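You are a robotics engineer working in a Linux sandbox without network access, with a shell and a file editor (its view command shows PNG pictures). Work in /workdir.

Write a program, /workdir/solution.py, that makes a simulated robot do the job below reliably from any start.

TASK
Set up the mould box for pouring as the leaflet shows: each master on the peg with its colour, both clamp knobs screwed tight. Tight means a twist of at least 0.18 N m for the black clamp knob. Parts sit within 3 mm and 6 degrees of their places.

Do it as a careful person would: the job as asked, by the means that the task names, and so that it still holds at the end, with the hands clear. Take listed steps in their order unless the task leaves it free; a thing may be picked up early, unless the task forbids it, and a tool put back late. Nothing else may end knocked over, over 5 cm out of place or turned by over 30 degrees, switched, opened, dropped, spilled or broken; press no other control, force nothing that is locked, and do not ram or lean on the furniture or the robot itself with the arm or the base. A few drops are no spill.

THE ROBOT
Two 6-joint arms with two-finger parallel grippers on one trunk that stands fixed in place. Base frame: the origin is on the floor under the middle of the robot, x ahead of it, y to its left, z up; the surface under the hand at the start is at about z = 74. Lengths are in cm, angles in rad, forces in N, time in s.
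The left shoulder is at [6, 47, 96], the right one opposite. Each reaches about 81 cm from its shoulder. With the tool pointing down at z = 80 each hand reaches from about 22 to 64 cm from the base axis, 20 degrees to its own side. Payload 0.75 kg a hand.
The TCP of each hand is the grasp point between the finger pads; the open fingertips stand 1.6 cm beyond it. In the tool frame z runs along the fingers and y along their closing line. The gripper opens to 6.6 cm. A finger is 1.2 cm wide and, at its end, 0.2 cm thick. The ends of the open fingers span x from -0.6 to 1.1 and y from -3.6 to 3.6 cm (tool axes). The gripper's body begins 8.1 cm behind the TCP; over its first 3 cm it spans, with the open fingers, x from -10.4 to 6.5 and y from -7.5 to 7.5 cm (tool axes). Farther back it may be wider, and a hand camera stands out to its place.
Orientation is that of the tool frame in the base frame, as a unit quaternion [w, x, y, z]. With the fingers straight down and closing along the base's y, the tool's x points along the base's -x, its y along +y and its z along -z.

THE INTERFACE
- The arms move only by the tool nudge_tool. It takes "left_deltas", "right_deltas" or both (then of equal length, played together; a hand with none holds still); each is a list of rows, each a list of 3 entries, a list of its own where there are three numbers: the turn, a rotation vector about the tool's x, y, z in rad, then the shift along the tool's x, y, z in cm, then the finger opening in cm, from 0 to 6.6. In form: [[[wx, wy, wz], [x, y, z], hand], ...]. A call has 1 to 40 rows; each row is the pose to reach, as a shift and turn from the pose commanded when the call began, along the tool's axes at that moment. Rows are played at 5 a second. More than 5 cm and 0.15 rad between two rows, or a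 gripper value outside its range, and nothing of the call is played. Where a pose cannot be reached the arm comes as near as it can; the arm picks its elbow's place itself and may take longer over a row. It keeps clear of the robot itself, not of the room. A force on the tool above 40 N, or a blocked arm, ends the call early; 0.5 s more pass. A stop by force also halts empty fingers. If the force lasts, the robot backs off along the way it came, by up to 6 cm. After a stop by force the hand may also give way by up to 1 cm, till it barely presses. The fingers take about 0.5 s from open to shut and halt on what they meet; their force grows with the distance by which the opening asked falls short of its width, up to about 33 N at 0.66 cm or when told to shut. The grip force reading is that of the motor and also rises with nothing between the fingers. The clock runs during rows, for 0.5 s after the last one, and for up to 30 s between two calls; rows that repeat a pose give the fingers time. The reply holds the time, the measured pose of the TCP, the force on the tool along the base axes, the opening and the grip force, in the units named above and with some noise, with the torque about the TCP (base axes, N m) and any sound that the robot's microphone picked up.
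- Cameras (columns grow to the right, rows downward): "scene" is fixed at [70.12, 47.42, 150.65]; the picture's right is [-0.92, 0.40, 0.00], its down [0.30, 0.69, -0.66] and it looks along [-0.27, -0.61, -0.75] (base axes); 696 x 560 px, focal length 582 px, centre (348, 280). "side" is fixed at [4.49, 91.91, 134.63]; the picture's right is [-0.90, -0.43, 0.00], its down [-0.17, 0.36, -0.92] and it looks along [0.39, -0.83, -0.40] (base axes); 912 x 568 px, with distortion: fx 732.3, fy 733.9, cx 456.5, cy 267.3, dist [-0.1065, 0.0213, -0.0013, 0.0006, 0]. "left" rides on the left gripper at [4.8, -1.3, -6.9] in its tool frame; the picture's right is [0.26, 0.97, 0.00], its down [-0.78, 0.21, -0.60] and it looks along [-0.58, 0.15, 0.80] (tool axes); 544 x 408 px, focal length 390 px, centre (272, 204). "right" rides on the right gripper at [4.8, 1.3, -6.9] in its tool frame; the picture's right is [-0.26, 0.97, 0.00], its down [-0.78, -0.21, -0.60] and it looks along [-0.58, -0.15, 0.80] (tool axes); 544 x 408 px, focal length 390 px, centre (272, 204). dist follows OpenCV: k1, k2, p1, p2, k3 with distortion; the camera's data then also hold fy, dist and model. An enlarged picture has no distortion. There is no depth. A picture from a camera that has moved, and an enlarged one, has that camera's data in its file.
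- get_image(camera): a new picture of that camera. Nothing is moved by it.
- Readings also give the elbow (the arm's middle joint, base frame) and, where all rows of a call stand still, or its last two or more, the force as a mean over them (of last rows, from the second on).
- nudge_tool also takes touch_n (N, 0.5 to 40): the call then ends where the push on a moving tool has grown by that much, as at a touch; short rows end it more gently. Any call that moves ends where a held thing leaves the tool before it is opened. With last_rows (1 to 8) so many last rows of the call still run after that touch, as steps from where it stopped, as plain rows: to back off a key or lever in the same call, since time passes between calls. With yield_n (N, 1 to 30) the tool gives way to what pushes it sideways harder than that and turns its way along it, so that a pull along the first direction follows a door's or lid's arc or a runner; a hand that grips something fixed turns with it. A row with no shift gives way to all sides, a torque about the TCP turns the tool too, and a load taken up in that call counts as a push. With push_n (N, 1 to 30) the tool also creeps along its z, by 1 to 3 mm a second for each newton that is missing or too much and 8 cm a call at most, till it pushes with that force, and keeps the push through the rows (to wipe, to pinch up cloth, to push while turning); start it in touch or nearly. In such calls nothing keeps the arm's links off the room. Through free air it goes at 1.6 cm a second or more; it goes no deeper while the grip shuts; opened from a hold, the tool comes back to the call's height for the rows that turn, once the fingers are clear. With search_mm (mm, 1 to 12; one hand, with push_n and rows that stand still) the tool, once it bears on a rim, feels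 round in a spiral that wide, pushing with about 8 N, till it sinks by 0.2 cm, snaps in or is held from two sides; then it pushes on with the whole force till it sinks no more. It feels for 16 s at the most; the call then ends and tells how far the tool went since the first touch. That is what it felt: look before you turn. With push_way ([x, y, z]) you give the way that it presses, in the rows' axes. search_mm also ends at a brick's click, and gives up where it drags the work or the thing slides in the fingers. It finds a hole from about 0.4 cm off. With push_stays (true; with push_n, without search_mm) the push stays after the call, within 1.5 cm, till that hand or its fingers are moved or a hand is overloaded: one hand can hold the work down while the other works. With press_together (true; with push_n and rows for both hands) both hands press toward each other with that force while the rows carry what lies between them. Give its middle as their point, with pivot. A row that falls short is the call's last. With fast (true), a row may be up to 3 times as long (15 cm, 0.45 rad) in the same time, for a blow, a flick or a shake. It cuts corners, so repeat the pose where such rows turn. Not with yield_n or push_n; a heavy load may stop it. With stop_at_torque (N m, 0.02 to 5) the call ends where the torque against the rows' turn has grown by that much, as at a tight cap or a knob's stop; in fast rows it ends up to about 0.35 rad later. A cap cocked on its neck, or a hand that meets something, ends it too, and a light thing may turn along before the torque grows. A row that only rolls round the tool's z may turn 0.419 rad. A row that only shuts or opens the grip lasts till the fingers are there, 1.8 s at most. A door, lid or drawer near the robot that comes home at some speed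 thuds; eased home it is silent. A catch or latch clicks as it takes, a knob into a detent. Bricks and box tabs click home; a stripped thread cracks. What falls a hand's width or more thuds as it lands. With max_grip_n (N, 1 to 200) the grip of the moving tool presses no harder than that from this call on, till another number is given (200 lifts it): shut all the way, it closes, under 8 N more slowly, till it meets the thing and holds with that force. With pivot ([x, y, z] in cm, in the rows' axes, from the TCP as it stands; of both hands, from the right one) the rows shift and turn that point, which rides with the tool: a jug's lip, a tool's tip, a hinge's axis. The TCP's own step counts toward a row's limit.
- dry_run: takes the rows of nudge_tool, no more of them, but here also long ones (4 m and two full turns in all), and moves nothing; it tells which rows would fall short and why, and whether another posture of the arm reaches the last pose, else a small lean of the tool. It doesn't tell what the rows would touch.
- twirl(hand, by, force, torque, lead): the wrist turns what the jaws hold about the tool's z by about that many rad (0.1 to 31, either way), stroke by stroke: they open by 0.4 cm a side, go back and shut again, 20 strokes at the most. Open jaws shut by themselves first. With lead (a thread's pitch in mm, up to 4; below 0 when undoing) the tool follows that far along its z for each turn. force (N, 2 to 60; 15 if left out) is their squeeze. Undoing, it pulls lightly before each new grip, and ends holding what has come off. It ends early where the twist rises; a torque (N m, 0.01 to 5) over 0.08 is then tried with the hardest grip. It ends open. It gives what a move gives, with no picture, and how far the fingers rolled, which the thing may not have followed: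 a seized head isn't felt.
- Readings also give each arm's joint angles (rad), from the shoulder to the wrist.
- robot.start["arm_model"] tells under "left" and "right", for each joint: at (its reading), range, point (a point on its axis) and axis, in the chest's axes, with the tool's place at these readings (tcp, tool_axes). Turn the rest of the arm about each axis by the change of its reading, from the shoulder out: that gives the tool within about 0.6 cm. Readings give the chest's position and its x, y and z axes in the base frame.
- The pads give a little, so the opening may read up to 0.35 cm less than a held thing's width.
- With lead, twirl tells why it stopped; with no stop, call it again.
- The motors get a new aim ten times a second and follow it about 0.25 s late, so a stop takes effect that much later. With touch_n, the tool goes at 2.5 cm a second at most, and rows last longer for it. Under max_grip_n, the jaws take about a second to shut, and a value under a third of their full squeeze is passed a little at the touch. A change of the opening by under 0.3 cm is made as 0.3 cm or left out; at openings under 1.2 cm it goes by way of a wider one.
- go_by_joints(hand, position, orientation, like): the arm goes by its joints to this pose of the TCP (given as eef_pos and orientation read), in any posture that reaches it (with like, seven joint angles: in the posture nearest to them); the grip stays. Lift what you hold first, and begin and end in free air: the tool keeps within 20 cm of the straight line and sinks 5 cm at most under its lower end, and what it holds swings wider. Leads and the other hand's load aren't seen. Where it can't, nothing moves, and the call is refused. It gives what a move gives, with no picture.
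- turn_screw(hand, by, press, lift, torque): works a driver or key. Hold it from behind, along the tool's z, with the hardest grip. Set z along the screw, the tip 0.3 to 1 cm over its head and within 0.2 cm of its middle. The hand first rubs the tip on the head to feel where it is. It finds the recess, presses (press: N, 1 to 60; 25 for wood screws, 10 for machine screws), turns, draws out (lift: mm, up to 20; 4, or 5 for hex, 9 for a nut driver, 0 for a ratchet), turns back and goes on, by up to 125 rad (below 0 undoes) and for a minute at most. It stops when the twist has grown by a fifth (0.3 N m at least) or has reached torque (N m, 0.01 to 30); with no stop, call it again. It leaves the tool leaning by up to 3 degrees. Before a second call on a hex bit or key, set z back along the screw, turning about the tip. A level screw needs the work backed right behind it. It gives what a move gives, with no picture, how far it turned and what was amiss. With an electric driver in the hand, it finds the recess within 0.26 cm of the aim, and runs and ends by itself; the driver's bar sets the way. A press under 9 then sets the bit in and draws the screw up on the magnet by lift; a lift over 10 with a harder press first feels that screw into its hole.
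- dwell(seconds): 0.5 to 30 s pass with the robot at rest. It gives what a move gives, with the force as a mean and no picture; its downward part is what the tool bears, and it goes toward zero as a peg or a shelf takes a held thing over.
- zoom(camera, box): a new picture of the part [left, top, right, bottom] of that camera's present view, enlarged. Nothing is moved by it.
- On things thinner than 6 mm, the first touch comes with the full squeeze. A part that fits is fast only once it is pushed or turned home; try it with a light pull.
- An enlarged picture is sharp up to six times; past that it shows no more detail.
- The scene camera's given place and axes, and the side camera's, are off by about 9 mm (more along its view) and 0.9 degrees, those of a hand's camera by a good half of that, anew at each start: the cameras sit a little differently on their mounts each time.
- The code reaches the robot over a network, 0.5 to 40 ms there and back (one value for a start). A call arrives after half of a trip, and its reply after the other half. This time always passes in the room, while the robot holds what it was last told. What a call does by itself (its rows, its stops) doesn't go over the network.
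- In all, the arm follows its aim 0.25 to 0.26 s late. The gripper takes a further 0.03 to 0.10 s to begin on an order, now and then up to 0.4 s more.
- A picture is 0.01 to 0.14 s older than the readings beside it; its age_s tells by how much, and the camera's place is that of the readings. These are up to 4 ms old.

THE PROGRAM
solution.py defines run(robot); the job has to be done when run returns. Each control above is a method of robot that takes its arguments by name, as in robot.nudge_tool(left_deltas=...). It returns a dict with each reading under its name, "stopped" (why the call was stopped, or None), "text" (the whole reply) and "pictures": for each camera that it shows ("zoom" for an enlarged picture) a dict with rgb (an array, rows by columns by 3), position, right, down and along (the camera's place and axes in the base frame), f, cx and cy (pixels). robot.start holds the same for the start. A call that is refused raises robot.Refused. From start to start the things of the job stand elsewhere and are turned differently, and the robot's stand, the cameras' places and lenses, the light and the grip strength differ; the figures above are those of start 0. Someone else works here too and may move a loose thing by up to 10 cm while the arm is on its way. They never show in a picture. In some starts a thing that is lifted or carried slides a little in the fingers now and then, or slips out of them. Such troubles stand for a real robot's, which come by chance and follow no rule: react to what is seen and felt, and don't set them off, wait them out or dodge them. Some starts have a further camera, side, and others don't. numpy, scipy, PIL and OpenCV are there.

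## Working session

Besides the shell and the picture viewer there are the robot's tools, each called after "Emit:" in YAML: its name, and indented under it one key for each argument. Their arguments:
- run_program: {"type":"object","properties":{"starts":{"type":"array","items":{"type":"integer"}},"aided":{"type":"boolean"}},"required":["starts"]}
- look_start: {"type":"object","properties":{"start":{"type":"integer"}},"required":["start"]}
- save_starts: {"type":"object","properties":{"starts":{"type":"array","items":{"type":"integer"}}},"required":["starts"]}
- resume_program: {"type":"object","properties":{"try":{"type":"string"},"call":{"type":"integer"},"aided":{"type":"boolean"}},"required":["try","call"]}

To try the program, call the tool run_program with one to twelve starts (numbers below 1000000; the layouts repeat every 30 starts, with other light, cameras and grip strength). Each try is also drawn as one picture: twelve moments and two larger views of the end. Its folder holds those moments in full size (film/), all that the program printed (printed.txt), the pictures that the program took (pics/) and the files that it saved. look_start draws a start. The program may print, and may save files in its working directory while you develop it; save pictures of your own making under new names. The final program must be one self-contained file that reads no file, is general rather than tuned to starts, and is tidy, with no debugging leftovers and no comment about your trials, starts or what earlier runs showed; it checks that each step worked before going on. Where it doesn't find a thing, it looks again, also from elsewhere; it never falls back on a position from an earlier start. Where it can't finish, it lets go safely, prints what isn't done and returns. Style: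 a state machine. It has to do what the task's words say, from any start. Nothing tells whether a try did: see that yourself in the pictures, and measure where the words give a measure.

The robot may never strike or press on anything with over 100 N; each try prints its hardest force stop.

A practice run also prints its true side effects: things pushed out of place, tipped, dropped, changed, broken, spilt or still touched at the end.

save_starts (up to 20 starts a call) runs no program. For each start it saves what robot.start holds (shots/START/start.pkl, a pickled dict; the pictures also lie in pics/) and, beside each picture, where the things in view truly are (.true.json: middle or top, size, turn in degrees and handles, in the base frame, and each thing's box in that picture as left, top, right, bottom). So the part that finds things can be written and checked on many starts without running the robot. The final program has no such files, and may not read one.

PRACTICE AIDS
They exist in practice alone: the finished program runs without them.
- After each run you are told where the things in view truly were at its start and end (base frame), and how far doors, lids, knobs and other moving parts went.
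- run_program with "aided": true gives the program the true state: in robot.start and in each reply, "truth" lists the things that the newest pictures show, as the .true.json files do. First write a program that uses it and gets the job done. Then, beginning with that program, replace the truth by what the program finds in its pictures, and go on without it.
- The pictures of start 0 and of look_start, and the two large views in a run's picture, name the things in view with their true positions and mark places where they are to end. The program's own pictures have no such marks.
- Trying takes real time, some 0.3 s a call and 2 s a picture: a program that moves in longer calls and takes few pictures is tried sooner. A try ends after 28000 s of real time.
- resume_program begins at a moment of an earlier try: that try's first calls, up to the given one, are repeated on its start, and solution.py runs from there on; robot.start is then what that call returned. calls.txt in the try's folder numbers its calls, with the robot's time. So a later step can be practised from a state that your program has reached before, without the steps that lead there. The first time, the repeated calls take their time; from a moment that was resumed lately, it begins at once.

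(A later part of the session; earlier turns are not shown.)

Emit:
run_program:
  starts: [40,41,51]
  aided: true

```text
start 40: the program ran to its end; ended at 441 s after 471 calls; force stops 0; side effects: none; picture: runs/028_start40/film.png
truly, at the start (base frame, cm): mould box base middle [50.1, -15.1, 78.4], turned -56.0 degrees; grey nozzle master middle [48.0, 5.8, 76.1], turned -90.0 degrees; red nose master middle [48.0, 18.2, 76.2], turned -90.0 degrees; yellow tank master middle [48.0, 12.0, 76.2], turned -90.0 degrees; long mould wall middle [66.0, 15.5, 77.0], turned -90.0 degrees; short mould wall middle [55.5, 17.5, 77.0], turned -90.0 degrees; long mould wall middle [61.0, 15.5, 77.0], turned -90.0 degrees; short mould wall middle [55.5, 7.5, 77.0], turned -90.0 degrees; green clamp cross middle [62.7, -40.8, 75.7], turned -88.0 degrees; orange pouring cup middle [49.5, -35.3, 76.3], turned -88.0 degrees; black clamp knob middle [49.8, -42.1, 75.2], turned -88.0 degrees; black clamp knob middle [50.0, -48.3, 75.2], turned -88.0 degrees; cream mould tray middle [56.0, 12.0, 74.7], turned -90.0 degrees; grey mould tray middle [55.7, -41.1, 74.8], turned -88.0 degrees; blue t-shirt middle [53.7, 40.8, 78.6], its own corners (two of the hem, then the upper outer ends) [[54.3, 43.5, 78.6], [44.5, 39.6, 74.1], [52.2, 43.3, 74.1], [60.3, 29.2, 74.1]], the middle of its top edge [52.7, 37.7, 74.7], 12% lying open; mould leaflet middle [80.6, -14.4, 87.3], turned -89.0 degrees
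truly, at the end (base frame, cm): mould box base middle [30.3, -2.1, 78.4], turned -31.0 degrees; grey nozzle master middle [48.0, 5.8, 76.1], turned -90.0 degrees; red nose master middle [48.0, 18.2, 76.2], turned -90.0 degrees; yellow tank master middle [48.0, 12.0, 76.2], turned -90.0 degrees; long mould wall middle [66.0, 15.5, 77.0], turned -90.0 degrees; short mould wall middle [55.5, 17.5, 77.0], turned -90.0 degrees; long mould wall middle [61.0, 15.5, 77.0], turned -90.0 degrees; short mould wall middle [55.5, 7.5, 77.0], turned -90.0 degrees; green clamp cross middle [30.4, -2.1, 81.0], turned -31.0 degrees; orange pouring cup middle [49.5, -35.3, 76.3], turned -88.0 degrees; black clamp knob middle [37.5, -6.4, 82.2], turned -62.0 degrees; black clamp knob middle [50.0, -48.3, 75.2], turned -88.0 degrees; cream mould tray middle [56.0, 12.0, 74.7], turned -90.0 degrees; blue t-shirt middle [53.7, 40.8, 78.6], its own corners (two of the hem, then the upper outer ends) [[54.3, 43.5, 78.6], [44.5, 39.6, 74.1], [52.2, 43.3, 74.1], [60.3, 29.2, 74.1]], the middle of its top edge [52.7, 37.7, 74.7], 12% lying open; grey mould tray middle [55.7, -41.1, 74.8], turned -88.0 degrees; mould leaflet middle [80.6, -14.4, 87.3], turned -89.0 degrees

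start 41: the program ran to its end; ended at 472 s after 504 calls; force stops 0; side effects: none; picture: runs/028_start41/film.png
truly, at the start (base frame, cm): mould box base middle [56.6, 1.5, 78.4], turned 20.0 degrees; grey nozzle master middle [48.0, 20.8, 76.1], turned -90.0 degrees; red nose master middle [48.0, 33.2, 76.2], turned -90.0 degrees; yellow tank master middle [48.0, 27.0, 76.2], turned -90.0 degrees; long mould wall middle [66.0, 30.5, 77.0], turned -90.0 degrees; short mould wall middle [55.5, 32.5, 77.0], turned -90.0 degrees; long mould wall middle [61.0, 30.5, 77.0], turned -90.0 degrees; short mould wall middle [55.5, 22.5, 77.0], turned -90.0 degrees; green clamp cross middle [61.6, -24.6, 75.7], turned -84.0 degrees; orange pouring cup middle [48.0, -19.9, 76.3], turned -84.0 degrees; black clamp knob middle [48.7, -26.7, 75.2], turned -84.0 degrees; black clamp knob middle [49.3, -32.9, 75.2], turned -84.0 degrees; cream mould tray middle [56.0, 27.0, 74.7], turned -90.0 degrees; grey mould tray middle [54.6, -25.3, 74.8], turned -84.0 degrees; blue t-shirt middle [53.7, 55.8, 78.6], its own corners (two of the hem, then the upper outer ends) [[54.3, 58.5, 78.6], [44.5, 54.6, 74.1], [52.2, 58.3, 74.1], [60.3, 44.2, 74.1]], the middle of its top edge [52.7, 52.7, 74.7], 12% lying open
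truly, at the end (base frame, cm): mould box base middle [29.7, -2.0, 78.4], turned -30.0 degrees; grey nozzle master middle [48.0, 20.8, 76.1], turned -90.0 degrees; red nose master middle [48.0, 33.2, 76.2], turned -90.0 degrees; yellow tank master middle [48.0, 27.0, 76.2], turned -90.0 degrees; long mould wall middle [66.0, 30.5, 77.0], turned -90.0 degrees; short mould wall middle [55.5, 32.5, 77.0], turned -90.0 degrees; long mould wall middle [61.0, 30.5, 77.0], turned -90.0 degrees; short mould wall middle [55.5, 22.5, 77.0], turned -90.0 degrees; green clamp cross middle [29.8, -1.9, 81.0], turned -30.0 degrees; orange pouring cup middle [48.1, -20.1, 76.3], turned -84.0 degrees; black clamp knob middle [37.0, -6.1, 82.2], turned 66.0 degrees; black clamp knob middle [49.5, -33.0, 75.2], turned -84.0 degrees; grey mould tray middle [54.7, -25.4, 74.8], turned -84.0 degrees; cream mould tray middle [56.0, 27.0, 74.7], turned -90.0 degrees; mould leaflet middle [81.7, -0.3, 87.3], turned -89.0 degrees

start 51: the program crashed; ended at 174 s after 116 calls; force stops 0; side effects: mb clamp is still touched; picture: runs/028_start51/film.png
truly, at the start (base frame, cm): mould box base middle [57.4, -5.2, 78.4], turned -94.0 degrees; grey nozzle master middle [48.0, 15.8, 76.1], turned -90.0 degrees; red nose master middle [48.0, 28.2, 76.2], turned -90.0 degrees; yellow tank master middle [48.0, 22.0, 76.2], turned -90.0 degrees; long mould wall middle [66.0, 25.5, 77.0], turned -90.0 degrees; short mould wall middle [55.5, 27.5, 77.0], turned -90.0 degrees; long mould wall middle [61.0, 25.5, 77.0], turned -90.0 degrees; short mould wall middle [55.5, 17.5, 77.0], turned -90.0 degrees; green clamp cross middle [61.6, -29.4, 75.7], turned -91.0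 degrees; orange pouring cup middle [48.7, -23.2, 76.3], turned -91.0 degrees; black clamp knob middle [48.6, -30.0, 75.2], turned -91.0 degrees; black clamp knob middle [48.5, -36.2, 75.2], turned -91.0 degrees; cream mould tray middle [56.0, 22.0, 74.7], turned -90.0 degrees; blue t-shirt middle [53.7, 50.8, 78.6], its own corners (two of the hem, then the upper outer ends) [[54.3, 53.5, 78.6], [44.5, 49.6, 74.1], [52.2, 53.3, 74.1], [60.3, 39.2, 74.1]], the middle of its top edge [52.7, 47.7, 74.7], 12% lying open
truly, at the end (base frame, cm): mould box base middle [28.1, -0.1, 78.4], turned -177.0 degrees; grey nozzle master middle [48.0, 15.8, 76.1], turned -90.0 degrees; red nose master middle [48.0, 28.2, 76.2], turned -90.0 degrees; yellow tank master middle [48.0, 22.0, 76.2], turned -90.0 degrees; long mould wall middle [66.0, 25.5, 77.0], turned -90.0 degrees; short mould wall middle [55.5, 27.5, 77.0], turned -90.0 degrees; long mould wall middle [61.0, 25.5, 77.0], turned -90.0 degrees; short mould wall middle [55.5, 17.5, 77.0], turned -90.0 degrees; green clamp cross middle [28.1, -0.1, 81.0], turned -177.0 degrees; orange pouring cup middle [47.4, -25.2, 76.3], turned -86.0 degrees; black clamp knob middle [48.0, -31.4, 75.2], turned -87.0 degrees; black clamp knob middle [19.7, -0.5, 82.8], turned -102.0 degrees; cream mould tray middle [56.0, 22.0, 74.7], turned -90.0 degrees
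Traceback (most recent call last):
  File "solution.py", line 1551, in run
    debug_save(state)  #D
    ~~~~~~~~~~^^^^^^^
  File "solution.py", line 1627, in debug_save
    with open(f's{CLOCK[2]:04d}.pkl', 'wb') as f: Pk(f).dump((state.__self__, state.__name__, CLOCK[2], CLOCK[0]))
                                                  ~~~~~~~~~~^^^^^^^^^^^^^^^^^^^^^^^^^^^^^^^^^^^^^^^^^^^^^^^^^^^^^^
AttributeError: Can't get local object 'screw.<locals>.<lambda>'
```

```bash
cd /workdir; for s in 40 41; do echo == $s; W=170 ./l 028_start$s | grep -E "FIRST|RUN|TAKEN|LIM|step rod|SETB|'name'" | sed -E 's/rod \[([^ ]+) ([^ ]+) ([^ ]+)\]/r \1 \2 \3/; s/^ *[0-9.]+ //' | grep -v "^RUN.*[0-9]\] *$" ; done | cut -c1-150
```

```text
== 40
FIRST r 0.61 -0.03 1.87 w 2.83 [-1.2, -0.3, 0.3] [0.03 -0.03 0.04] tw 0.04 0.04 roll -163.1 z 0.6 yaw -121.0 [30.5 -1.2 -26.] 
FIRST r 0.63 -0.08 1.86 w 2.83 [-1.6, -2.0, -0.9] [-0.08 0.1 0.04] tw 0.039 0.04 roll -140.6 z 0.6 yaw -144.0 [30.5 -1.2 -26.] 
FIRST r 0.57 -0.11 1.83 w 2.83 [-2.0, -1.6, 0.0] [-0.05 0.09 0.05] tw 0.05 0.05 roll -117.7 z 0.6 yaw -166.0 [30.5 -1.3 -26.] 
FIRST r 0.54 -0.17 1.84 w 2.83 [-2.0, -4.5, 0.2] [0.04 -0.03 0.05] tw 0.051 0.05 roll -94.8 z 0.6 yaw 171.0 [30.5 -1.3 -26.] 
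FIRST r 0.42 -0.24 1.84 w 2.83 [-2.2, -4.4, -0.6] [0.15 -0.09 0.06] tw 0.062 0.061 roll -72.1 z 0.6 yaw 148.0 [30.5 -1.3 -26.] 
FIRST r 0.25 -0.22 1.86 w 2.83 [0.2, -0.1, -0.2] [-0.02 0.09 0.03] tw 0.03 0.031 roll -49.0 z 0.6 yaw 126.0 [30.4 -1.4 -27.] 
FIRST r 0.05 -0.06 1.87 w 2.83 [-2.4, -3.7, 0.1] [0.11 -0.15 0.03] tw 0.031 0.03 roll -26.0 z 0.6 yaw 103.0 [30.4 -1.4 -27.] 
FIRST r 0.06 0.11 1.87 w 2.83 [-1.4, -1.8, 1.0] [-0.02 0.07 0.05] tw 0.05 0.051 roll -2.9 z 0.5 yaw 80.0 [30.4 -1.4 -27.] 
FIRST r 0.15 0.31 1.85 w 2.83 [-0.5, -1.5, 0.3] [0.1 -0.02 0.03] tw 0.032 0.032 roll 20.1 z 0.5 yaw 57.0 [30.4 -1.4 -27.] 
FIRST r 0.32 0.43 1.84 w 2.83 [2.8, 2.6, 0.5] [-0.05 0.08 0.05] tw 0.05 0.05 roll 43.1 z 0.5 yaw 34.0 [30.4 -1.4 -27.] 
FIRST r 0.53 0.47 1.83 w 2.83 [1.2, 1.9, -1.1] [0.02 0.03 0.04] tw 0.041 0.041 roll 66.0 z 0.5 yaw 12.0 [30.5 -1.4 -27.] 
FIRST r 0.76 0.39 1.8 w 2.83 [0.2, 1.6, -1.8] [-0.11 0.05 0.08] tw 0.077 0.078 roll 88.8 z 0.5 yaw -10.0 [30.5 -1.4 -27.] 
FIRST r 0.89 0.14 1.81 w 2.83 [0.9, 0.2, -1.9] [-0.1 -0.01 0.09] tw 0.087 0.088 roll 111.8 z 0.5 yaw -34.0 [30.6 -1.4 -26.] 
FIRST r 0.87 -0.03 1.81 w 2.83 [2.0, 1.4, 1.3] [0. -0.03 0.07] tw 0.07 0.07 roll 134.9 z 0.5 yaw -57.0 [30.6 -1.3 -26.] 
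FIRST r 0.79 -0.13 1.83 w 2.83 [2.5, 2.5, -1.6] [0.03 0.06 0.05] tw 0.051 0.051 roll 158.5 z 0.5 yaw -79.0 [30.6 -1.3 -26.] 
RUN r 0.63 -0.06 1.97 w 2.77 [3.6, 3.1, 1.0] [-0.13 0.14 0.] tw -0.001 0.0 roll 164.6 z 0.4 yaw -39.0 [30.6 -1.4 -26.] 
RUN r 0.28 0.01 1.85 w 2.77 [1.4, 2.5, -1.8] [-0.03 0.08 0.03] tw 0.029 0.029 roll 163.6 z 0.3 yaw -7.0 [30.7 -1.4 -26.] 
RUN r 0.49 -0.06 2.04 w 2.77 [3.9, 3.1, 0.0] [-0.13 0.14 0.03] tw 0.029 0.03 roll 164.6 z 0.2 yaw 21.0 [30.7 -1.5 -26.] 
RUN r 0.24 -0.07 1.94 w 2.77 [4.3, 3.2, -0.1] [-0.12 0.13 0.03] tw 0.028 0.029 roll 162.9 z 0.1 yaw 53.0 [30.8 -1.4 -26.] 
RUN r 0.36 -0.04 1.94 w 2.8 [1.8, 1.5, -4.9] [0.13 -0.01 0.] tw 0.002 0.001 roll 163.1 z 0.1 yaw 86.0 [30.8 -1.4 -26.] 
RUN r 0.54 0.16 2. w 2.77 [2.0, 2.5, 2.7] [-0.12 0.08 -0.15] tw -0.152 -0.151 roll 64.5 z 0.0 yaw -120.0 [30.8 -1.5 -26.] STOP
[{'name': 'black clamp knob', 'centre': [38.4, -5.2, 82.2], 'size': [2.9, 2.9, 1.6], 'yaw': -26.0, 'tilt': 0, 'foot_top_z': [81.4, 83.0]}, {'name': 'b
TAKEN 0.15 r 0.32 -0.04 1.8 w 2.72 [3.9, 6.2, -0.4] [-0.27 0.18 0.01] tw 0.007 0.009 roll -56.7 z 0.0 yaw -120.0 [30.8 -1.5 -26.] 
LIM 0.15 r 0.3 -0.05 1.8 w 2.72 [3.0, 2.2, 3.5] [-0.2 0.19 -0.05] tw -0.052 -0.05 roll -50.6 z 0.0 yaw -126.0 [30.8 -1.5 -26.] STOP
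step r 0.3 -0.05 1.8 w 2.72 [-1.1, -3.0, 0.0] [0.16 -0.26 0.12] tw 0.122 0.12 roll -50.6 z 0.0 yaw -126.0 [30.8 -1.5 -26.] 
step r 0.31 -0.05 1.8 w 2.72 [2.3, 2.3, 3.1] [-0.11 0.18 0.16] tw 0.159 0.16 roll -49.6 z 0.0 yaw -126.0 [30.8 -1.5 -26.] 
step r 0.31 -0.06 1.8 w 2.72 [-0.6, -1.9, -0.7] [0.16 -0.12 0.32] tw 0.322 0.32 roll -48.7 z 0.0 yaw -127.0 [30.8 -1.5 -26.] 
TAKEN 0.2 r 0.46 0. 2.12 w 2.77 [-0.1, -1.0, 5.0] [-0.14 -0.08 -0.02] tw -0.02 -0.019 roll -34.5 z 0.0 yaw -127.0 [30.8 -1.5 -26.] 
LIM 0.2 r 0.46 0.01 2.12 w 2.77 [2.1, 2.2, 3.6] [-0.16 0.21 -0.17] tw -0.173 -0.171 roll -32.7 z 0.0 yaw -129.0 [30.8 -1.5 -26.] STOP
step r 0.47 0.01 2.11 w 2.77 [2.1, 2.8, 3.0] [-0.17 0.25 0.02] tw 0.016 0.018 roll -32.8 z 0.0 yaw -129.0 [30.8 -1.5 -26.] 
step r 0.47 0.01 2.11 w 2.77 [-0.1, -0.6, 1.4] [0.03 0.29 0.21] tw 0.207 0.208 roll -32.8 z 0.0 yaw -129.0 [30.8 -1.5 -26.] 
step r 0.47 0. 2.12 w 2.77 [0.8, -0.7, 2.0] [0.03 -0.03 0.27] tw 0.27 0.27 roll -31.9 z 0.0 yaw -130.0 [30.8 -1.5 -26.] 
TAKEN 0.2 r 0.4 0.02 1.92 w 2.74 [-1.7, -1.8, 1.0] [0.2 0.16 0.04] tw 0.041 0.04 roll -12.4 z 0.0 yaw -130.0 [30.8 -1.5 -26.] 
LIM 0.2 r 0.41 0.03 1.92 w 2.74 [1.8, 4.2, 3.7] [-0.13 0.1 -0.15] tw -0.151 -0.149 roll -10.8 z 0.0 yaw -132.0 [30.8 -1.5 -26.] STOP
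step r 0.41 0.03 1.91 w 2.72 [-1.1, -1.7, 0.9] [0.01 0.07 0.04] tw 0.04 0.04 roll -11.0 z 0.0 yaw -132.0 [30.8 -1.5 -26.] 
step r 0.41 0.03 1.91 w 2.72 [-0.2, 0.5, 2.9] [-0.14 0.11 0.2] tw 0.199 0.2 roll -11.0 z 0.0 yaw -132.0 [30.8 -1.5 -26.] 
step r 0.4 0.02 1.92 w 2.72 [0.3, -1.3, -2.2] [0.1 -0.01 0.31] tw 0.311 0.31 roll -10.2 z 0.0 yaw -132.0 [30.8 -1.5 -26.] 
TAKEN 0.25 r 0.3 -0.05 1.8 w 2.8 [2.0, 1.7, 0.3] [0.03 0.12 0.04] tw 0.041 0.041 roll -56.4 z 0.0 yaw -133.0 [30.8 -1.5 -26.] 
LIM 0.25 r 0.34 -0.05 1.8 w 2.77 [2.4, 3.3, 3.3] [-0.19 0.11 -0.15] tw -0.151 -0.149 roll -54.4 z 0.0 yaw -133.0 [30.8 -1.5 -26.] STOP
step r 0.34 -0.05 1.8 w 2.77 [-2.2, -2.0, 0.0] [0.17 -0.3 0.01] tw 0.01 0.008 roll -54.5 z 0.0 yaw -133.0 [30.8 -1.5 -26.] 
step r 0.34 -0.06 1.8 w 2.77 [-1.8, -1.2, 0.8] [0.15 -0.28 0.16] tw 0.159 0.158 roll -54.4 z 0.0 yaw -133.0 [30.8 -1.5 -26.] 
step r 0.31 -0.08 1.81 w 2.77 [-2.9, -4.5, -0.2] [0.12 -0.15 0.24] tw 0.24 0.239 roll -53.1 z 0.0 yaw -132.0 [30.8 -1.6 -27.] 
TAKEN 0.25 r 0.29 0.01 1.83 w 2.74 [1.8, 1.9, -0.1] [0.03 0.2 -0.01] tw -0.01 -0.01 roll -36.1 z 0.0 yaw -132.0 [30.8 -1.6 -27.] 
LIM 0.25 r 0.16 -0.06 1.82 w 2.74 [1.7, 2.4, 2.3] [-0.11 0.2 -0.1] tw -0.099 -0.098 roll -34.0 z 0.0 yaw -134.0 [30.7 -1.6 -27.] STOP
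step r 0.16 -0.06 1.81 w 2.74 [1.2, 2.2, 4.2] [-0.14 0.2 0.09] tw 0.09 0.092 roll -34.1 z 0.0 yaw -134.0 [30.7 -1.6 -27.] 
step r 0.16 -0.07 1.82 w 2.74 [-1.5, -2.8, 0.3] [0.18 -0.16 0.26] tw 0.26 0.259 roll -34.1 z 0.0 yaw -134.0 [30.7 -1.6 -27.] 
step r 0.16 -0.06 1.81 w 2.74 [2.1, 1.5, 4.0] [-0.12 0.24 0.33] tw 0.331 0.332 roll -33.2 z 0.0 yaw -134.0 [30.7 -1.6 -27.] 
TAKEN 0.3 r 0.28 0.02 1.96 w 2.74 [1.9, 3.4, 0.4] [-0.14 0.21 -0.01] tw -0.013 -0.011 roll -12.3 z 0.0 yaw -134.0 [30.8 -1.6 -27.] 
LIM 0.3 r 0.18 -0.01 1.97 w 2.72 [2.8, 2.1, 3.9] [-0.1 0.1 -0.07] tw -0.071 -0.07 roll -8.0 z 0.0 yaw -135.0 [30.7 -1.7 -27.] STOP
step r 0.19 -0.01 1.97 w 2.72 [1.3, 2.1, 4.2] [-0.14 0.16 0.13] tw 0.128 0.129 roll -8.0 z 0.0 yaw -135.0 [30.7 -1.7 -27.] 
step r 0.18 -0.02 1.98 w 2.72 [-1.0, -2.6, 0.2] [0.15 -0.13 0.34] tw 0.342 0.341 roll -7.9 z 0.0 yaw -135.0 [30.7 -1.7 -27.] 
step r 0.18 -0.01 1.98 w 2.72 [-0.4, -3.0, -0.6] [0.16 -0.05 0.35] tw 0.352 0.351 roll -6.7 z 0.0 yaw -136.0 [30.7 -1.7 -27.] 
TAKEN 0.3 r 0.36 -0.06 1.81 w 2.77 [1.2, 2.6, -0.4] [-0.19 0.24 0.06] tw 0.059 0.061 roll -56.1 z 0.0 yaw -135.0 [30.7 -1.7 -28.] 
LIM 0.3 r 0.36 -0.05 1.82 w 2.77 [2.3, 3.6, 2.4] [-0.17 0.2 -0.23] tw -0.231 -0.23 roll -54.0 z 0.0 yaw -135.0 [30.7 -1.7 -28.] STOP
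step r 0.37 -0.06 1.82 w 2.77 [-2.2, -2.5, -0.6] [0.15 -0.25 -0.04] tw -0.039 -0.041 roll -54.2 z 0.0 yaw -135.0 [30.7 -1.7 -28.] 
step r 0.37 -0.07 1.82 w 2.77 [-1.3, -2.3, 0.0] [0.17 -0.23 0.23] tw 0.231 0.229 roll -54.1 z 0.0 yaw -135.0 [30.7 -1.7 -28.] 
step r 0.39 -0.06 1.82 w 2.8 [1.4, -0.6, 0.5] [-0.13 0.22 0.29] tw 0.289 0.29 roll -53.2 z 0.0 yaw -136.0 [30.7 -1.7 -28.] 
TAKEN 0.35 r 0.24 -0.01 1.96 w 2.72 [-0.6, -1.2, 0.7] [0.11 0.18 0.06] tw 0.062 0.061 roll -34.9 z 0.0 yaw -136.0 [30.7 -1.7 -28.] 
LIM 0.35 r 0.18 -0.05 1.96 w 2.74 [1.6, 2.9, 2.3] [-0.17 0.07 -0.05] tw -0.051 -0.05 roll -31.0 z 0.0 yaw -139.0 [30.6 -1.7 -28.] STOP
step r 0.18 -0.05 1.96 w 2.74 [2.9, 2.0, 3.9] [-0.08 0.12 0.16] tw 0.16 0.161 roll -31.0 z 0.0 yaw -139.0 [30.6 -1.7 -28.] 
step r 0.18 -0.05 1.96 w 2.74 [2.0, 1.5, 2.6] [-0.11 0.15 0.29] tw 0.29 0.291 roll -30.9 z 0.0 yaw -139.0 [30.6 -1.7 -28.] 
step r 0.1 -0.11 1.94 w 2.74 [-1.0, -2.0, 0.9] [0.09 0.02 0.43] tw 0.431 0.431 roll -30.1 z 0.0 yaw -140.0 [30.6 -1.8 -28.] 
TAKEN 0.4 r 0.22 -0.01 1.9 w 2.77 [4.7, 4.9, 0.2] [-0.2 -0.05 0.02] tw 0.018 0.019 roll -12.5 z 0.0 yaw -140.0 [30.6 -1.8 -28.] 
LIM 0.4 r 0.2 -0. 1.92 w 2.74 [2.1, 3.6, 2.4] [-0.15 -0.03 -0.06] tw -0.061 -0.06 roll 0.6 z 0.0 yaw -141.0 [30.6 -1.8 -28.] STOP
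step r 0.19 -0.02 1.93 w 2.74 [-0.3, -1.1, 0.3] [0.14 -0.13 0.12] tw 0.122 0.121 roll 0.5 z 0.0 yaw -141.0 [30.6 -1.8 -28.] 
step r 0.2 -0.01 1.92 w 2.74 [1.8, 2.1, 4.5] [-0.02 0.16 0.34] tw 0.339 0.34 roll 0.6 z 0.0 yaw -141.0 [30.6 -1.8 -28.] 
step r 0.15 -0.01 1.93 w 2.74 [0.0, -0.3, -0.6] [0.2 -0.11 0.4] tw 0.402 0.401 roll 1.4 z 0.0 yaw -141.0 [30.6 -1.8 -28.] 
TAKEN 0.5 r 0.12 -0.15 1.94 w 2.74 [-2.2, -2.6, -1.7] [0.18 -0.22 -0.03] tw -0.028 -0.03 roll -57.3 z 0.0 yaw -141.0 [30.5 -1.9 -29.] 
LIM 0.5 r 0.15 -0.01 2.01 w 2.74 [-1.2, -3.1, -0.1] [0.12 0.03 0.45] tw 0.452 0.451 roll 8.1 z 0.0 yaw -147.0 [30.4 -1.9 -29.] 
step r 0.16 -0. 2.01 w 2.74 [-2.1, -2.7, 0.2] [0.16 -0.02 0.52] tw 0.522 0.521 roll 9.5 z 0.0 yaw -148.0 [30.4 -1.9 -29.] 
step r 0.14 -0. 2.02 w 2.74 [-1.2, -2.3, -0.1] [-0.04 0.12 0.46] tw 0.46 0.461 roll 10.7 z 0.0 yaw -148.0 [30.4 -1.9 -29.] 
step r 0.19 0.02 2.02 w 2.74 [-0.3, 0.3, 2.3] [-0.15 0.11 0.39] tw 0.388 0.39 roll 12.8 z 0.0 yaw -148.0 [30.4 -1.9 -29.] 
TAKEN 0.6 r 0.25 0.01 2.05 w 2.77 [0.0, 0.9, 0.3] [0.08 0.16 -0.01] tw -0.009 -0.009 roll -33.4 z 0.0 yaw -149.0 [30.4 -1.9 -29.] 
LIM 0.6 r 0.42 0.22 2.14 w 2.74 [-0.6, -0.7, 1.3] [0.14 -0.03 0.1] tw 0.101 0.1 roll 34.3 z 0.0 yaw -151.0 [30.3 -2.1 -31.] 
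step r 0.46 0.22 2.14 w 2.74 [0.9, 1.3, 0.3] [0.05 -0.02 0.11] tw 0.11 0.11 roll 35.5 z 0.0 yaw -151.0 [30.3 -2.1 -31.] 
step r 0.47 0.23 2.14 w 2.72 [2.1, 1.6, -0.1] [0.03 0.06 0.17] tw 0.17 0.17 roll 36.8 z 0.0 yaw -151.0 [30.3 -2.1 -31.] 
step r 0.49 0.21 2.15 w 2.72 [0.3, 0.7, 0.0] [0.05 0.06 0.18] tw 0.18 0.18 roll 37.7 z 0.0 yaw -151.0 [30.3 -2.1 -31.] 
[{'name': 'black clamp knob', 'centre': [37.5, -6.4, 82.2], 'size': [2.9, 2.9, 1.6], 'yaw': -62.0, 'tilt': 0, 'foot_top_z': [81.4, 83.0]}, {'name': 'b
== 41
SETBACK stopped in row 19 (right hand): the held thing left the tool; the commanded pose is now the measured one
FIRST r 0.68 -0.04 1.91 w 2.83 [3.0, 3.8, 0.6] [-0.01 0.01 0.01] tw 0.011 0.01 roll -163.0 z 0.6 yaw -120.0 [30.1 -1.1 -24.] 
FIRST r 0.7 -0.11 1.95 w 2.83 [1.7, 2.8, 0.3] [0. 0.05 0.03] tw 0.034 0.03 roll -140.2 z 0.6 yaw -142.0 [30.1 -1.1 -24.] 
FIRST r 0.68 -0.22 2.13 w 2.83 [0.4, 0.0, -1.7] [-0.03 0.01 0.09] tw 0.091 0.09 roll -117.3 z 0.8 yaw -165.0 [30.1 -1.1 -24.] 
FIRST r 0.59 -0.31 2.23 w 2.83 [-0.6, -2.4, -2.0] [0.09 -0.04 0.04] tw 0.036 0.04 roll -94.5 z 0.9 yaw 172.0 [30. -1.1 -24.] 
FIRST r 0.39 -0.41 2.35 w 2.83 [-1.2, -2.4, -1.3] [0.1 -0.02 0.04] tw 0.037 0.04 roll -71.3 z 1.0 yaw 150.0 [30. -1.2 -25.] 
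FIRST r 0.18 -0.34 2.48 w 2.83 [0.2, -1.0, -0.5] [0.02 -0.08 0.01] tw 0.004 0.01 roll -48.5 z 1.1 yaw 127.0 [30. -1.3 -25.] 
FIRST r 0.01 -0.15 2.55 w 2.83 [-1.4, -3.1, -0.5] [0.09 -0.12 0.05] tw 0.04 0.05 roll -25.6 z 1.0 yaw 104.0 [30. -1.3 -25.] 
FIRST r -0.11 0.02 2.57 w 2.83 [-1.0, -2.4, -0.5] [0.06 -0.08 0.03] tw 0.023 0.03 roll -2.6 z 1.0 yaw 80.0 [30. -1.3 -25.] 
FIRST r -0.06 0.2 2.58 w 2.83 [-1.3, -1.5, 1.0] [0.06 -0.04 0.04] tw 0.036 0.04 roll 20.5 z 0.9 yaw 57.0 [30. -1.3 -25.] 
FIRST r 0.12 0.38 2.51 w 2.83 [1.5, 2.5, -1.4] [0.06 -0.07 0.05] tw 0.044 0.05 roll 43.3 z 0.9 yaw 34.0 [30. -1.3 -25.] 
FIRST r 0.37 0.43 2.43 w 2.83 [3.4, 4.9, -2.0] [0.02 0. 0.] tw -0.0 0.0 roll 66.5 z 0.8 yaw 11.0 [30. -1.3 -25.] 
FIRST r 0.6 0.49 2.28 w 2.83 [5.5, 6.5, -1.4] [-0.06 0.05 0.02] tw 0.024 0.02 roll 89.8 z 0.6 yaw -13.0 [30. -1.3 -25.] 
FIRST r 0.82 0.35 2.2 w 2.83 [2.6, 3.5, -0.6] [0.02 -0.02 0.05] tw 0.048 0.05 roll 113.1 z 0.5 yaw -36.0 [30. -1.3 -25.] 
FIRST r 0.94 0.23 1.96 w 2.83 [1.8, 2.1, -5.6] [0.02 -0.08 0.1] tw 0.093 0.099 roll 135.9 z 0.6 yaw -61.0 [30.1 -1.3 -25.] 
FIRST r 1.01 0.06 1.93 w 2.83 [2.8, 2.5, -3.4] [0.01 0.06 0.05] tw 0.055 0.051 roll 159.3 z 0.6 yaw -84.0 [30.1 -1.3 -25.] 
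RUN r 0.57 -0.1 1.89 w 2.75 [2.5, 2.3, 0.5] [-0.07 0.12 0.02] tw 0.03 0.021 roll 165.0 z 0.5 yaw -38.0 [30.2 -1.3 -24.] 
RUN r 0.4 -0.01 2.01 w 2.77 [2.9, 3.2, 0.1] [-0.04 0.14 0.02] tw 0.03 0.02 roll 163.5 z 0.4 yaw -6.0 [30.2 -1.3 -24.] 
RUN r 0.6 -0.07 1.86 w 2.79 [2.8, 3.2, 0.3] [-0.06 0.13 0.03] tw 0.041 0.031 roll 164.4 z 0.3 yaw 26.0 [30.2 -1.3 -25.] 
RUN r 0.34 -0.01 1.86 w 2.83 [2.9, 3.7, 0.4] [-0.1 0.09 0.03] tw 0.038 0.03 roll 163.9 z 0.2 yaw 60.0 [30.3 -1.3 -24.] 
RUN r 0.31 -0.1 1.94 w 2.75 [-0.7, 0.8, -4.8] [0. -0.12 0.07] tw 0.061 0.07 roll 164.2 z 0.1 yaw 112.0 [30.5 -1.2 -23.] 
RUN r 0.22 -0.04 2. w 2.81 [1.9, 4.2, -5.5] [0.08 -0.11 0.08] tw 0.071 0.08 roll 163.9 z 0.1 yaw 145.0 [30.5 -1.1 -23.] 
RUN r 0.59 0.09 2.11 w 2.84 [-1.5, -0.7, -2.4] [0. -0.12 -0.09] tw -0.098 -0.09 roll 48.9 z 0.0 yaw -55.0 [30.5 -1.1 -23.] STOP
[{'name': 'black clamp knob', 'centre': [38.2, -4.4, 82.2], 'size': [2.9, 2.9, 1.6], 'yaw': 132.0, 'tilt': 0, 'foot_top_z': [81.4, 83.0]}, {'name': 'b
TAKEN 0.15 r 0.27 -0.05 2.02 w 2.74 [2.4, 2.5, -0.6] [-0.04 0.25 0.05] tw 0.07 0.051 roll -56.4 z 0.0 yaw -55.0 [30.4 -1.2 -23.] 
LIM 0.15 r 0.21 -0.11 2.04 w 2.72 [-2.3, -3.2, 0.1] [0.09 -0.23 -0.06] tw -0.079 -0.062 roll -48.1 z 0.0 yaw -63.0 [30.4 -1.2 -24.] STOP
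step r 0.21 -0.11 2.03 w 2.72 [0.0, 1.0, 2.3] [-0.05 0.12 0.08] tw 0.09 0.081 roll -48.0 z 0.0 yaw -63.0 [30.4 -1.2 -24.] 
step r 0.21 -0.11 2.03 w 2.72 [0.2, 0.0, 0.8] [-0.02 0.15 0.21] tw 0.222 0.211 roll -47.6 z 0.0 yaw -63.0 [30.4 -1.2 -24.] 
step r 0.21 -0.11 2.03 w 2.72 [0.8, -0.5, 0.4] [0.01 0.12 0.27] tw 0.279 0.271 roll -46.2 z 0.0 yaw -65.0 [30.4 -1.2 -24.] 
TAKEN 0.2 r 0.28 -0.09 2.08 w 2.77 [1.2, 1.9, -0.1] [0.04 -0.03 0.02] tw 0.017 0.02 roll -34.1 z 0.0 yaw -66.0 [30.4 -1.2 -23.] 
LIM 0.2 r 0.25 -0.1 2.09 w 2.77 [-2.9, -3.0, -0.1] [0.03 -0.3 -0.15] tw -0.174 -0.152 roll -32.3 z 0.0 yaw -66.0 [30.4 -1.2 -24.] STOP
step r 0.25 -0.1 2.09 w 2.77 [-1.4, -3.0, 0.7] [0.12 -0.36 0.1] tw 0.07 0.098 roll -32.3 z 0.0 yaw -66.0 [30.4 -1.2 -24.] 
step r 0.25 -0.09 2.08 w 2.77 [2.0, 2.5, 4.7] [-0.07 0.23 0.27] tw 0.288 0.271 roll -32.2 z 0.0 yaw -66.0 [30.4 -1.2 -24.] 
step r 0.25 -0.09 2.08 w 2.77 [2.0, 2.1, 3.8] [-0.07 0.21 0.3] tw 0.316 0.301 roll -31.0 z 0.0 yaw -67.0 [30.4 -1.2 -24.] 
TAKEN 0.2 r 0.37 -0.09 1.91 w 2.74 [-3.6, -4.0, -0.5] [0.14 -0.1 0.07] tw 0.061 0.07 roll -12.0 z 0.0 yaw -68.0 [30.5 -1.2 -23.] 
LIM 0.2 r 0.3 -0.01 1.93 w 2.74 [-2.1, -3.1, -0.3] [0.29 -0.03 0.03] tw 0.025 0.031 roll 18.3 z 0.0 yaw -99.0 [30.5 -1.2 -23.] STOP
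step r 0.3 0. 1.92 w 2.74 [1.5, 3.0, 6.3] [-0.16 0.18 0.1] tw 0.115 0.101 roll 18.3 z 0.0 yaw -99.0 [30.5 -1.2 -23.] 
step r 0.31 -0. 1.92 w 2.74 [1.4, 2.4, 6.1] [-0.13 0.13 0.36] tw 0.37 0.361 roll 18.5 z 0.0 yaw -99.0 [30.5 -1.2 -23.] 
step r 0.31 -0.01 1.92 w 2.74 [1.6, 1.6, 0.5] [0.05 0.06 0.27] tw 0.273 0.27 roll 19.4 z 0.0 yaw -100.0 [30.5 -1.2 -23.] 
TAKEN 0.25 r 0.35 0.04 2.01 w 2.77 [2.6, 4.3, 0.0] [-0.12 -0.1 -0.04] tw -0.045 -0.039 roll -56.8 z 0.0 yaw -101.0 [30.5 -1.2 -23.] 
LIM 0.25 r 0.3 -0.03 2.03 w 2.77 [-2.5, -3.5, 0.2] [0.14 -0.3 -0.19] tw -0.215 -0.193 roll -54.8 z 0.0 yaw -100.0 [30.5 -1.3 -24.] STOP
step r 0.29 -0.03 2.01 w 2.77 [-1.4, -0.8, -0.1] [-0.03 -0.2 0.03] tw 0.015 0.029 roll -54.9 z 0.0 yaw -100.0 [30.5 -1.3 -24.] 
step r 0.29 -0.03 2.01 w 2.77 [0.1, 0.1, 2.6] [-0.11 0.27 0.23] tw 0.252 0.232 roll -54.9 z 0.0 yaw -100.0 [30.5 -1.3 -24.] 
step r 0.3 -0.03 2.01 w 2.77 [0.5, 0.4, 0.1] [-0.1 0.16 0.28] tw 0.294 0.282 roll -54.3 z 0.0 yaw -100.0 [30.5 -1.3 -24.] 
TAKEN 0.25 r 0.47 -0.01 1.92 w 2.75 [1.9, 4.1, 0.6] [-0.02 0.05 0.04] tw 0.044 0.04 roll -35.0 z 0.0 yaw -101.0 [30.5 -1.3 -23.] 
LIM 0.25 r 0.42 -0.05 1.93 w 2.77 [-1.8, -2.1, 0.3] [0.03 -0.25 -0.19] tw -0.209 -0.191 roll -33.1 z 0.0 yaw -100.0 [30.5 -1.3 -24.] STOP
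step r 0.42 -0.05 1.93 w 2.77 [-2.2, -2.6, 0.5] [0.07 -0.35 0.03] tw 0.002 0.029 roll -33.1 z 0.0 yaw -100.0 [30.5 -1.3 -24.] 
step r 0.42 -0.05 1.93 w 2.77 [0.6, -0.3, 1.0] [-0.11 -0.3 0.2] tw 0.178 0.199 roll -33.1 z 0.0 yaw -100.0 [30.5 -1.3 -24.] 
step r 0.42 -0.05 1.93 w 2.77 [0.8, 0.0, 0.6] [-0.08 -0.2 0.35] tw 0.335 0.349 roll -33.0 z 0.0 yaw -100.0 [30.5 -1.3 -24.] 
TAKEN 0.3 r 0.35 -0.12 1.94 w 2.72 [-4.1, -3.8, 5.7] [-0.17 -0.25 0.] tw -0.017 -0.0 roll -12.6 z 0.0 yaw -100.0 [30.5 -1.3 -24.] 
LIM 0.3 r 0.32 -0.12 1.94 w 2.72 [-1.1, -1.9, -2.5] [0.01 -0.29 -0.15] tw -0.172 -0.151 roll -6.1 z 0.0 yaw -107.0 [30.5 -1.3 -24.] STOP
step r 0.32 -0.12 1.94 w 2.72 [2.6, 2.9, 2.8] [-0.29 -0.03 0.04] tw 0.04 0.04 roll -6.3 z 0.0 yaw -107.0 [30.5 -1.3 -24.] 
step r 0.33 -0.12 1.93 w 2.72 [2.4, 3.0, 5.7] [-0.16 0.11 0.17] tw 0.179 0.17 roll -6.0 z 0.0 yaw -107.0 [30.5 -1.3 -24.] 
step r 0.32 -0.11 1.94 w 2.72 [2.1, 2.0, 4.7] [-0.02 0.17 0.25] tw 0.262 0.25 roll -4.9 z 0.0 yaw -108.0 [30.5 -1.3 -24.] 
TAKEN 0.3 r 0.2 -0.15 1.95 w 2.77 [-1.2, -2.0, -2.4] [0.04 -0.28 0.07] tw 0.046 0.068 roll -56.8 z 0.0 yaw -108.0 [30.4 -1.4 -24.] 
LIM 0.3 r 0.16 -0.22 1.96 w 2.77 [-2.1, -2.2, 0.3] [0.03 -0.15 -0.25] tw -0.262 -0.252 roll -54.8 z 0.0 yaw -109.0 [30.4 -1.4 -24.] STOP
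step r 0.16 -0.22 1.96 w 2.77 [-0.7, 0.1, 1.1] [-0.14 0.02 -0.05] tw -0.048 -0.051 roll -54.9 z 0.0 yaw -109.0 [30.4 -1.4 -24.] 
step r 0.16 -0.22 1.96 w 2.77 [-0.9, -2.8, -1.2] [-0.04 -0.09 0.12] tw 0.112 0.119 roll -54.9 z 0.0 yaw -109.0 [30.4 -1.4 -24.] 
step r 0.16 -0.22 1.96 w 2.77 [0.9, -0.1, 2.1] [-0.07 0.18 0.34] tw 0.354 0.342 roll -54.7 z 0.0 yaw -109.0 [30.4 -1.4 -24.] 
TAKEN 0.35 r 0.28 -0.1 1.98 w 2.72 [-1.7, -1.8, -0.2] [0.18 0.05 0.04] tw 0.043 0.041 roll -35.3 z 0.0 yaw -109.0 [30.4 -1.4 -24.] 
LIM 0.35 r 0.15 -0.19 2.02 w 2.72 [0.3, 0.9, 4.2] [-0.21 0.03 -0.17] tw -0.165 -0.171 roll -33.0 z 0.0 yaw -108.0 [30.3 -1.4 -25.] STOP
step r 0.16 -0.19 2.02 w 2.72 [-1.4, -0.5, 2.7] [0.01 0.06 0.04] tw 0.045 0.041 roll -33.0 z 0.0 yaw -108.0 [30.3 -1.4 -25.] 
step r 0.16 -0.19 2.02 w 2.72 [-1.3, -1.8, 1.1] [0.07 0.05 0.33] tw 0.333 0.331 roll -33.0 z 0.0 yaw -108.0 [30.3 -1.4 -25.] 
step r 0.16 -0.2 2.02 w 2.72 [-1.2, -2.2, 0.9] [0.09 0.08 0.43] tw 0.435 0.431 roll -32.7 z 0.0 yaw -108.0 [30.3 -1.4 -25.] 
TAKEN 0.4 r 0.48 -0.12 2. w 2.75 [-4.2, -5.4, 3.3] [-0.08 0.08 0.01] tw 0.016 0.009 roll -13.0 z 0.0 yaw -108.0 [30.4 -1.5 -25.] 
LIM 0.4 r 0.61 -0.11 1.99 w 2.72 [-0.9, -2.7, -1.5] [0.24 0.01 0.01] tw 0.008 0.01 roll -2.3 z 0.0 yaw -109.0 [30.4 -1.5 -25.] STOP
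step r 0.62 -0.11 1.99 w 2.7 [2.3, 1.5, 0.8] [-0.29 -0.06 0.09] tw 0.089 0.091 roll -2.3 z 0.0 yaw -109.0 [30.4 -1.5 -25.] 
step r 0.62 -0.1 1.98 w 2.72 [2.0, 1.5, 3.2] [-0.04 0.12 0.35] tw 0.358 0.349 roll -2.2 z 0.0 yaw -109.0 [30.4 -1.5 -25.] 
step r 0.63 -0.1 1.98 w 2.72 [1.5, 2.3, 4.8] [-0.12 0.07 0.42] tw 0.425 0.42 roll -1.3 z 0.0 yaw -109.0 [30.4 -1.5 -25.] 
TAKEN 0.5 r 0.24 -0.14 1.85 w 2.75 [-1.3, -1.1, -2.5] [0.15 -0.12 0.02] tw 0.009 0.019 roll -56.8 z 0.0 yaw -109.0 [30.3 -1.5 -25.] 
LIM 0.5 r 0.13 -0.26 1.9 w 2.74 [-0.3, -1.7, 0.2] [0.01 -0.29 -0.06] tw -0.086 -0.065 roll -26.1 z 0.0 yaw -111.0 [30.2 -1.6 -26.] STOP
step r 0.11 -0.27 1.9 w 2.74 [-1.5, -2.7, 0.0] [0.2 -0.17 0.1] tw 0.083 0.099 roll -26.1 z 0.0 yaw -111.0 [30.2 -1.6 -26.] 
step r 0.11 -0.27 1.89 w 2.74 [2.2, 3.1, 3.7] [-0.06 0.05 0.24] tw 0.244 0.241 roll -26.0 z 0.0 yaw -111.0 [30.2 -1.6 -26.] 
step r 0.11 -0.27 1.88 w 2.74 [1.7, 1.4, 2.5] [-0.02 0.19 0.45] tw 0.466 0.454 roll -25.8 z 0.0 yaw -111.0 [30.2 -1.6 -26.] 
TAKEN 0.6 r 0.26 -0.06 1.82 w 2.74 [4.1, 5.6, -0.3] [-0.05 0.12 -0.03] tw -0.021 -0.03 roll -34.9 z 0.0 yaw -111.0 [30.2 -1.6 -26.] 
LIM 0.6 r 0.35 0.36 1.88 w 2.66 [4.2, 3.1, 0.2] [-0.1 0.1 0.33] tw 0.337 0.33 roll 30.8 z 0.0 yaw -114.0 [29.8 -1.9 -29.] 
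step r 0.39 0.39 1.88 w 2.66 [5.1, 3.5, 2.2] [-0.19 0.07 0.32] tw 0.326 0.32 roll 32.1 z 0.0 yaw -114.0 [29.8 -1.9 -29.] 
step r 0.38 0.44 1.87 w 2.66 [4.1, 2.2, 3.0] [-0.15 0.11 0.32] tw 0.328 0.32 roll 33.7 z 0.0 yaw -114.0 [29.8 -1.9 -29.] 
step r 0.29 0.57 1.88 w 2.59 [1.1, -1.2, 0.8] [-0.01 -0.04 0.07] tw 0.067 0.07 roll 36.8 z 0.0 yaw -114.0 [29.7 -2. -30.] 
[{'name': 'black clamp knob', 'centre': [37.0, -6.1, 82.2], 'size': [2.9, 2.9, 1.6], 'yaw': 66.0, 'tilt': 0, 'foot_top_z': [81.4, 83.0]}, {'name': 'bl
```

```bash
cd /workdir; W=170 ./l 028_start51 130 | tail -22
```

```text
 142.2 == pick call 89 cpu 18 v26
 142.2 plan knob right tip [-0.24 0.14 0.35] way [0. 0. -1.] lean [0. 0. 0.] 43.909
 146.7 see knob 0.958 48 [0.11 0.16 -0.03 -0.05 -0.04 -1.88]
 148.3 see knob 0.674 95 [-0.26 0.02 0.35 0.01 0.01 0.07]
 152.1 at grasp [-0.05 0.16 0.05 -0.03 0.02 -0.05] width 2.77
 154.4 in hand 2.77 0.825 80 [0.08 -0.03 -0.04 -0.03 -0.08 0.]
 154.4 == carry call 99 cpu 19 v29
 154.4 seat [8.45 0. 6. -0. -0. -165.] 0.0
 160.6 base 0.952 547 [-0.05 0.15 -0.04 -0.32 0.09 -0.06]
 161.5 == insert call 104 cpu 20 v30
 161.5 base 0.899 887 [-0.06 0.18 -0.03 -0.27 0.17 -0.14]
 161.5 slid? 0.688 0.732 [-0.02 0. 0.02 0.23 1.03 0.]
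 161.5 measure near base 0.882 371 [0.04 -0.14 0.04 0.22 0.1 0.17] knob 0.688 96 [-0.04 0.03 0.06 0.02 0. -0.]
 163.1 trim 0 [0.32 -0.36 -0. 0.]
 164.4 PECK knob 0 [0. 0.] [0.03 0.13 1.84 -0.06 -0.25 0.06] -> [-0.04 -0.09 0.55 -1.11 0.49 0.03] [-0.5, -3.6, 7.9]
 164.4 == screw call 108 cpu 21 v33
 167.2 TEXT right hand out of reach, approached as far as the arm can: row 2 (row 2: the arm would meet the robot's body; short by 0.0 cm and 0.157 rad)
 167.2 base 0.904 876 [-0.11 0.21 -0.08 -0.1 -0.05 -0.07]
 167.2 measure near base 0.784 536 [0.13 -0.26 0.14 0.19 -0.02 0.14] knob 0.676 139 [-0.04 -0.08 -0.01 -0.05 -0.01 -0.09]
 169.4 TEXT right hand out of reach, approached as far as the arm can: row 5 (row 5: the arm would meet the robot's body; short by 0.0 cm and 0.244 rad)
 173.7 SETBACK missed the knob
 173.7 == recover call 116 cpu 21 v36
```

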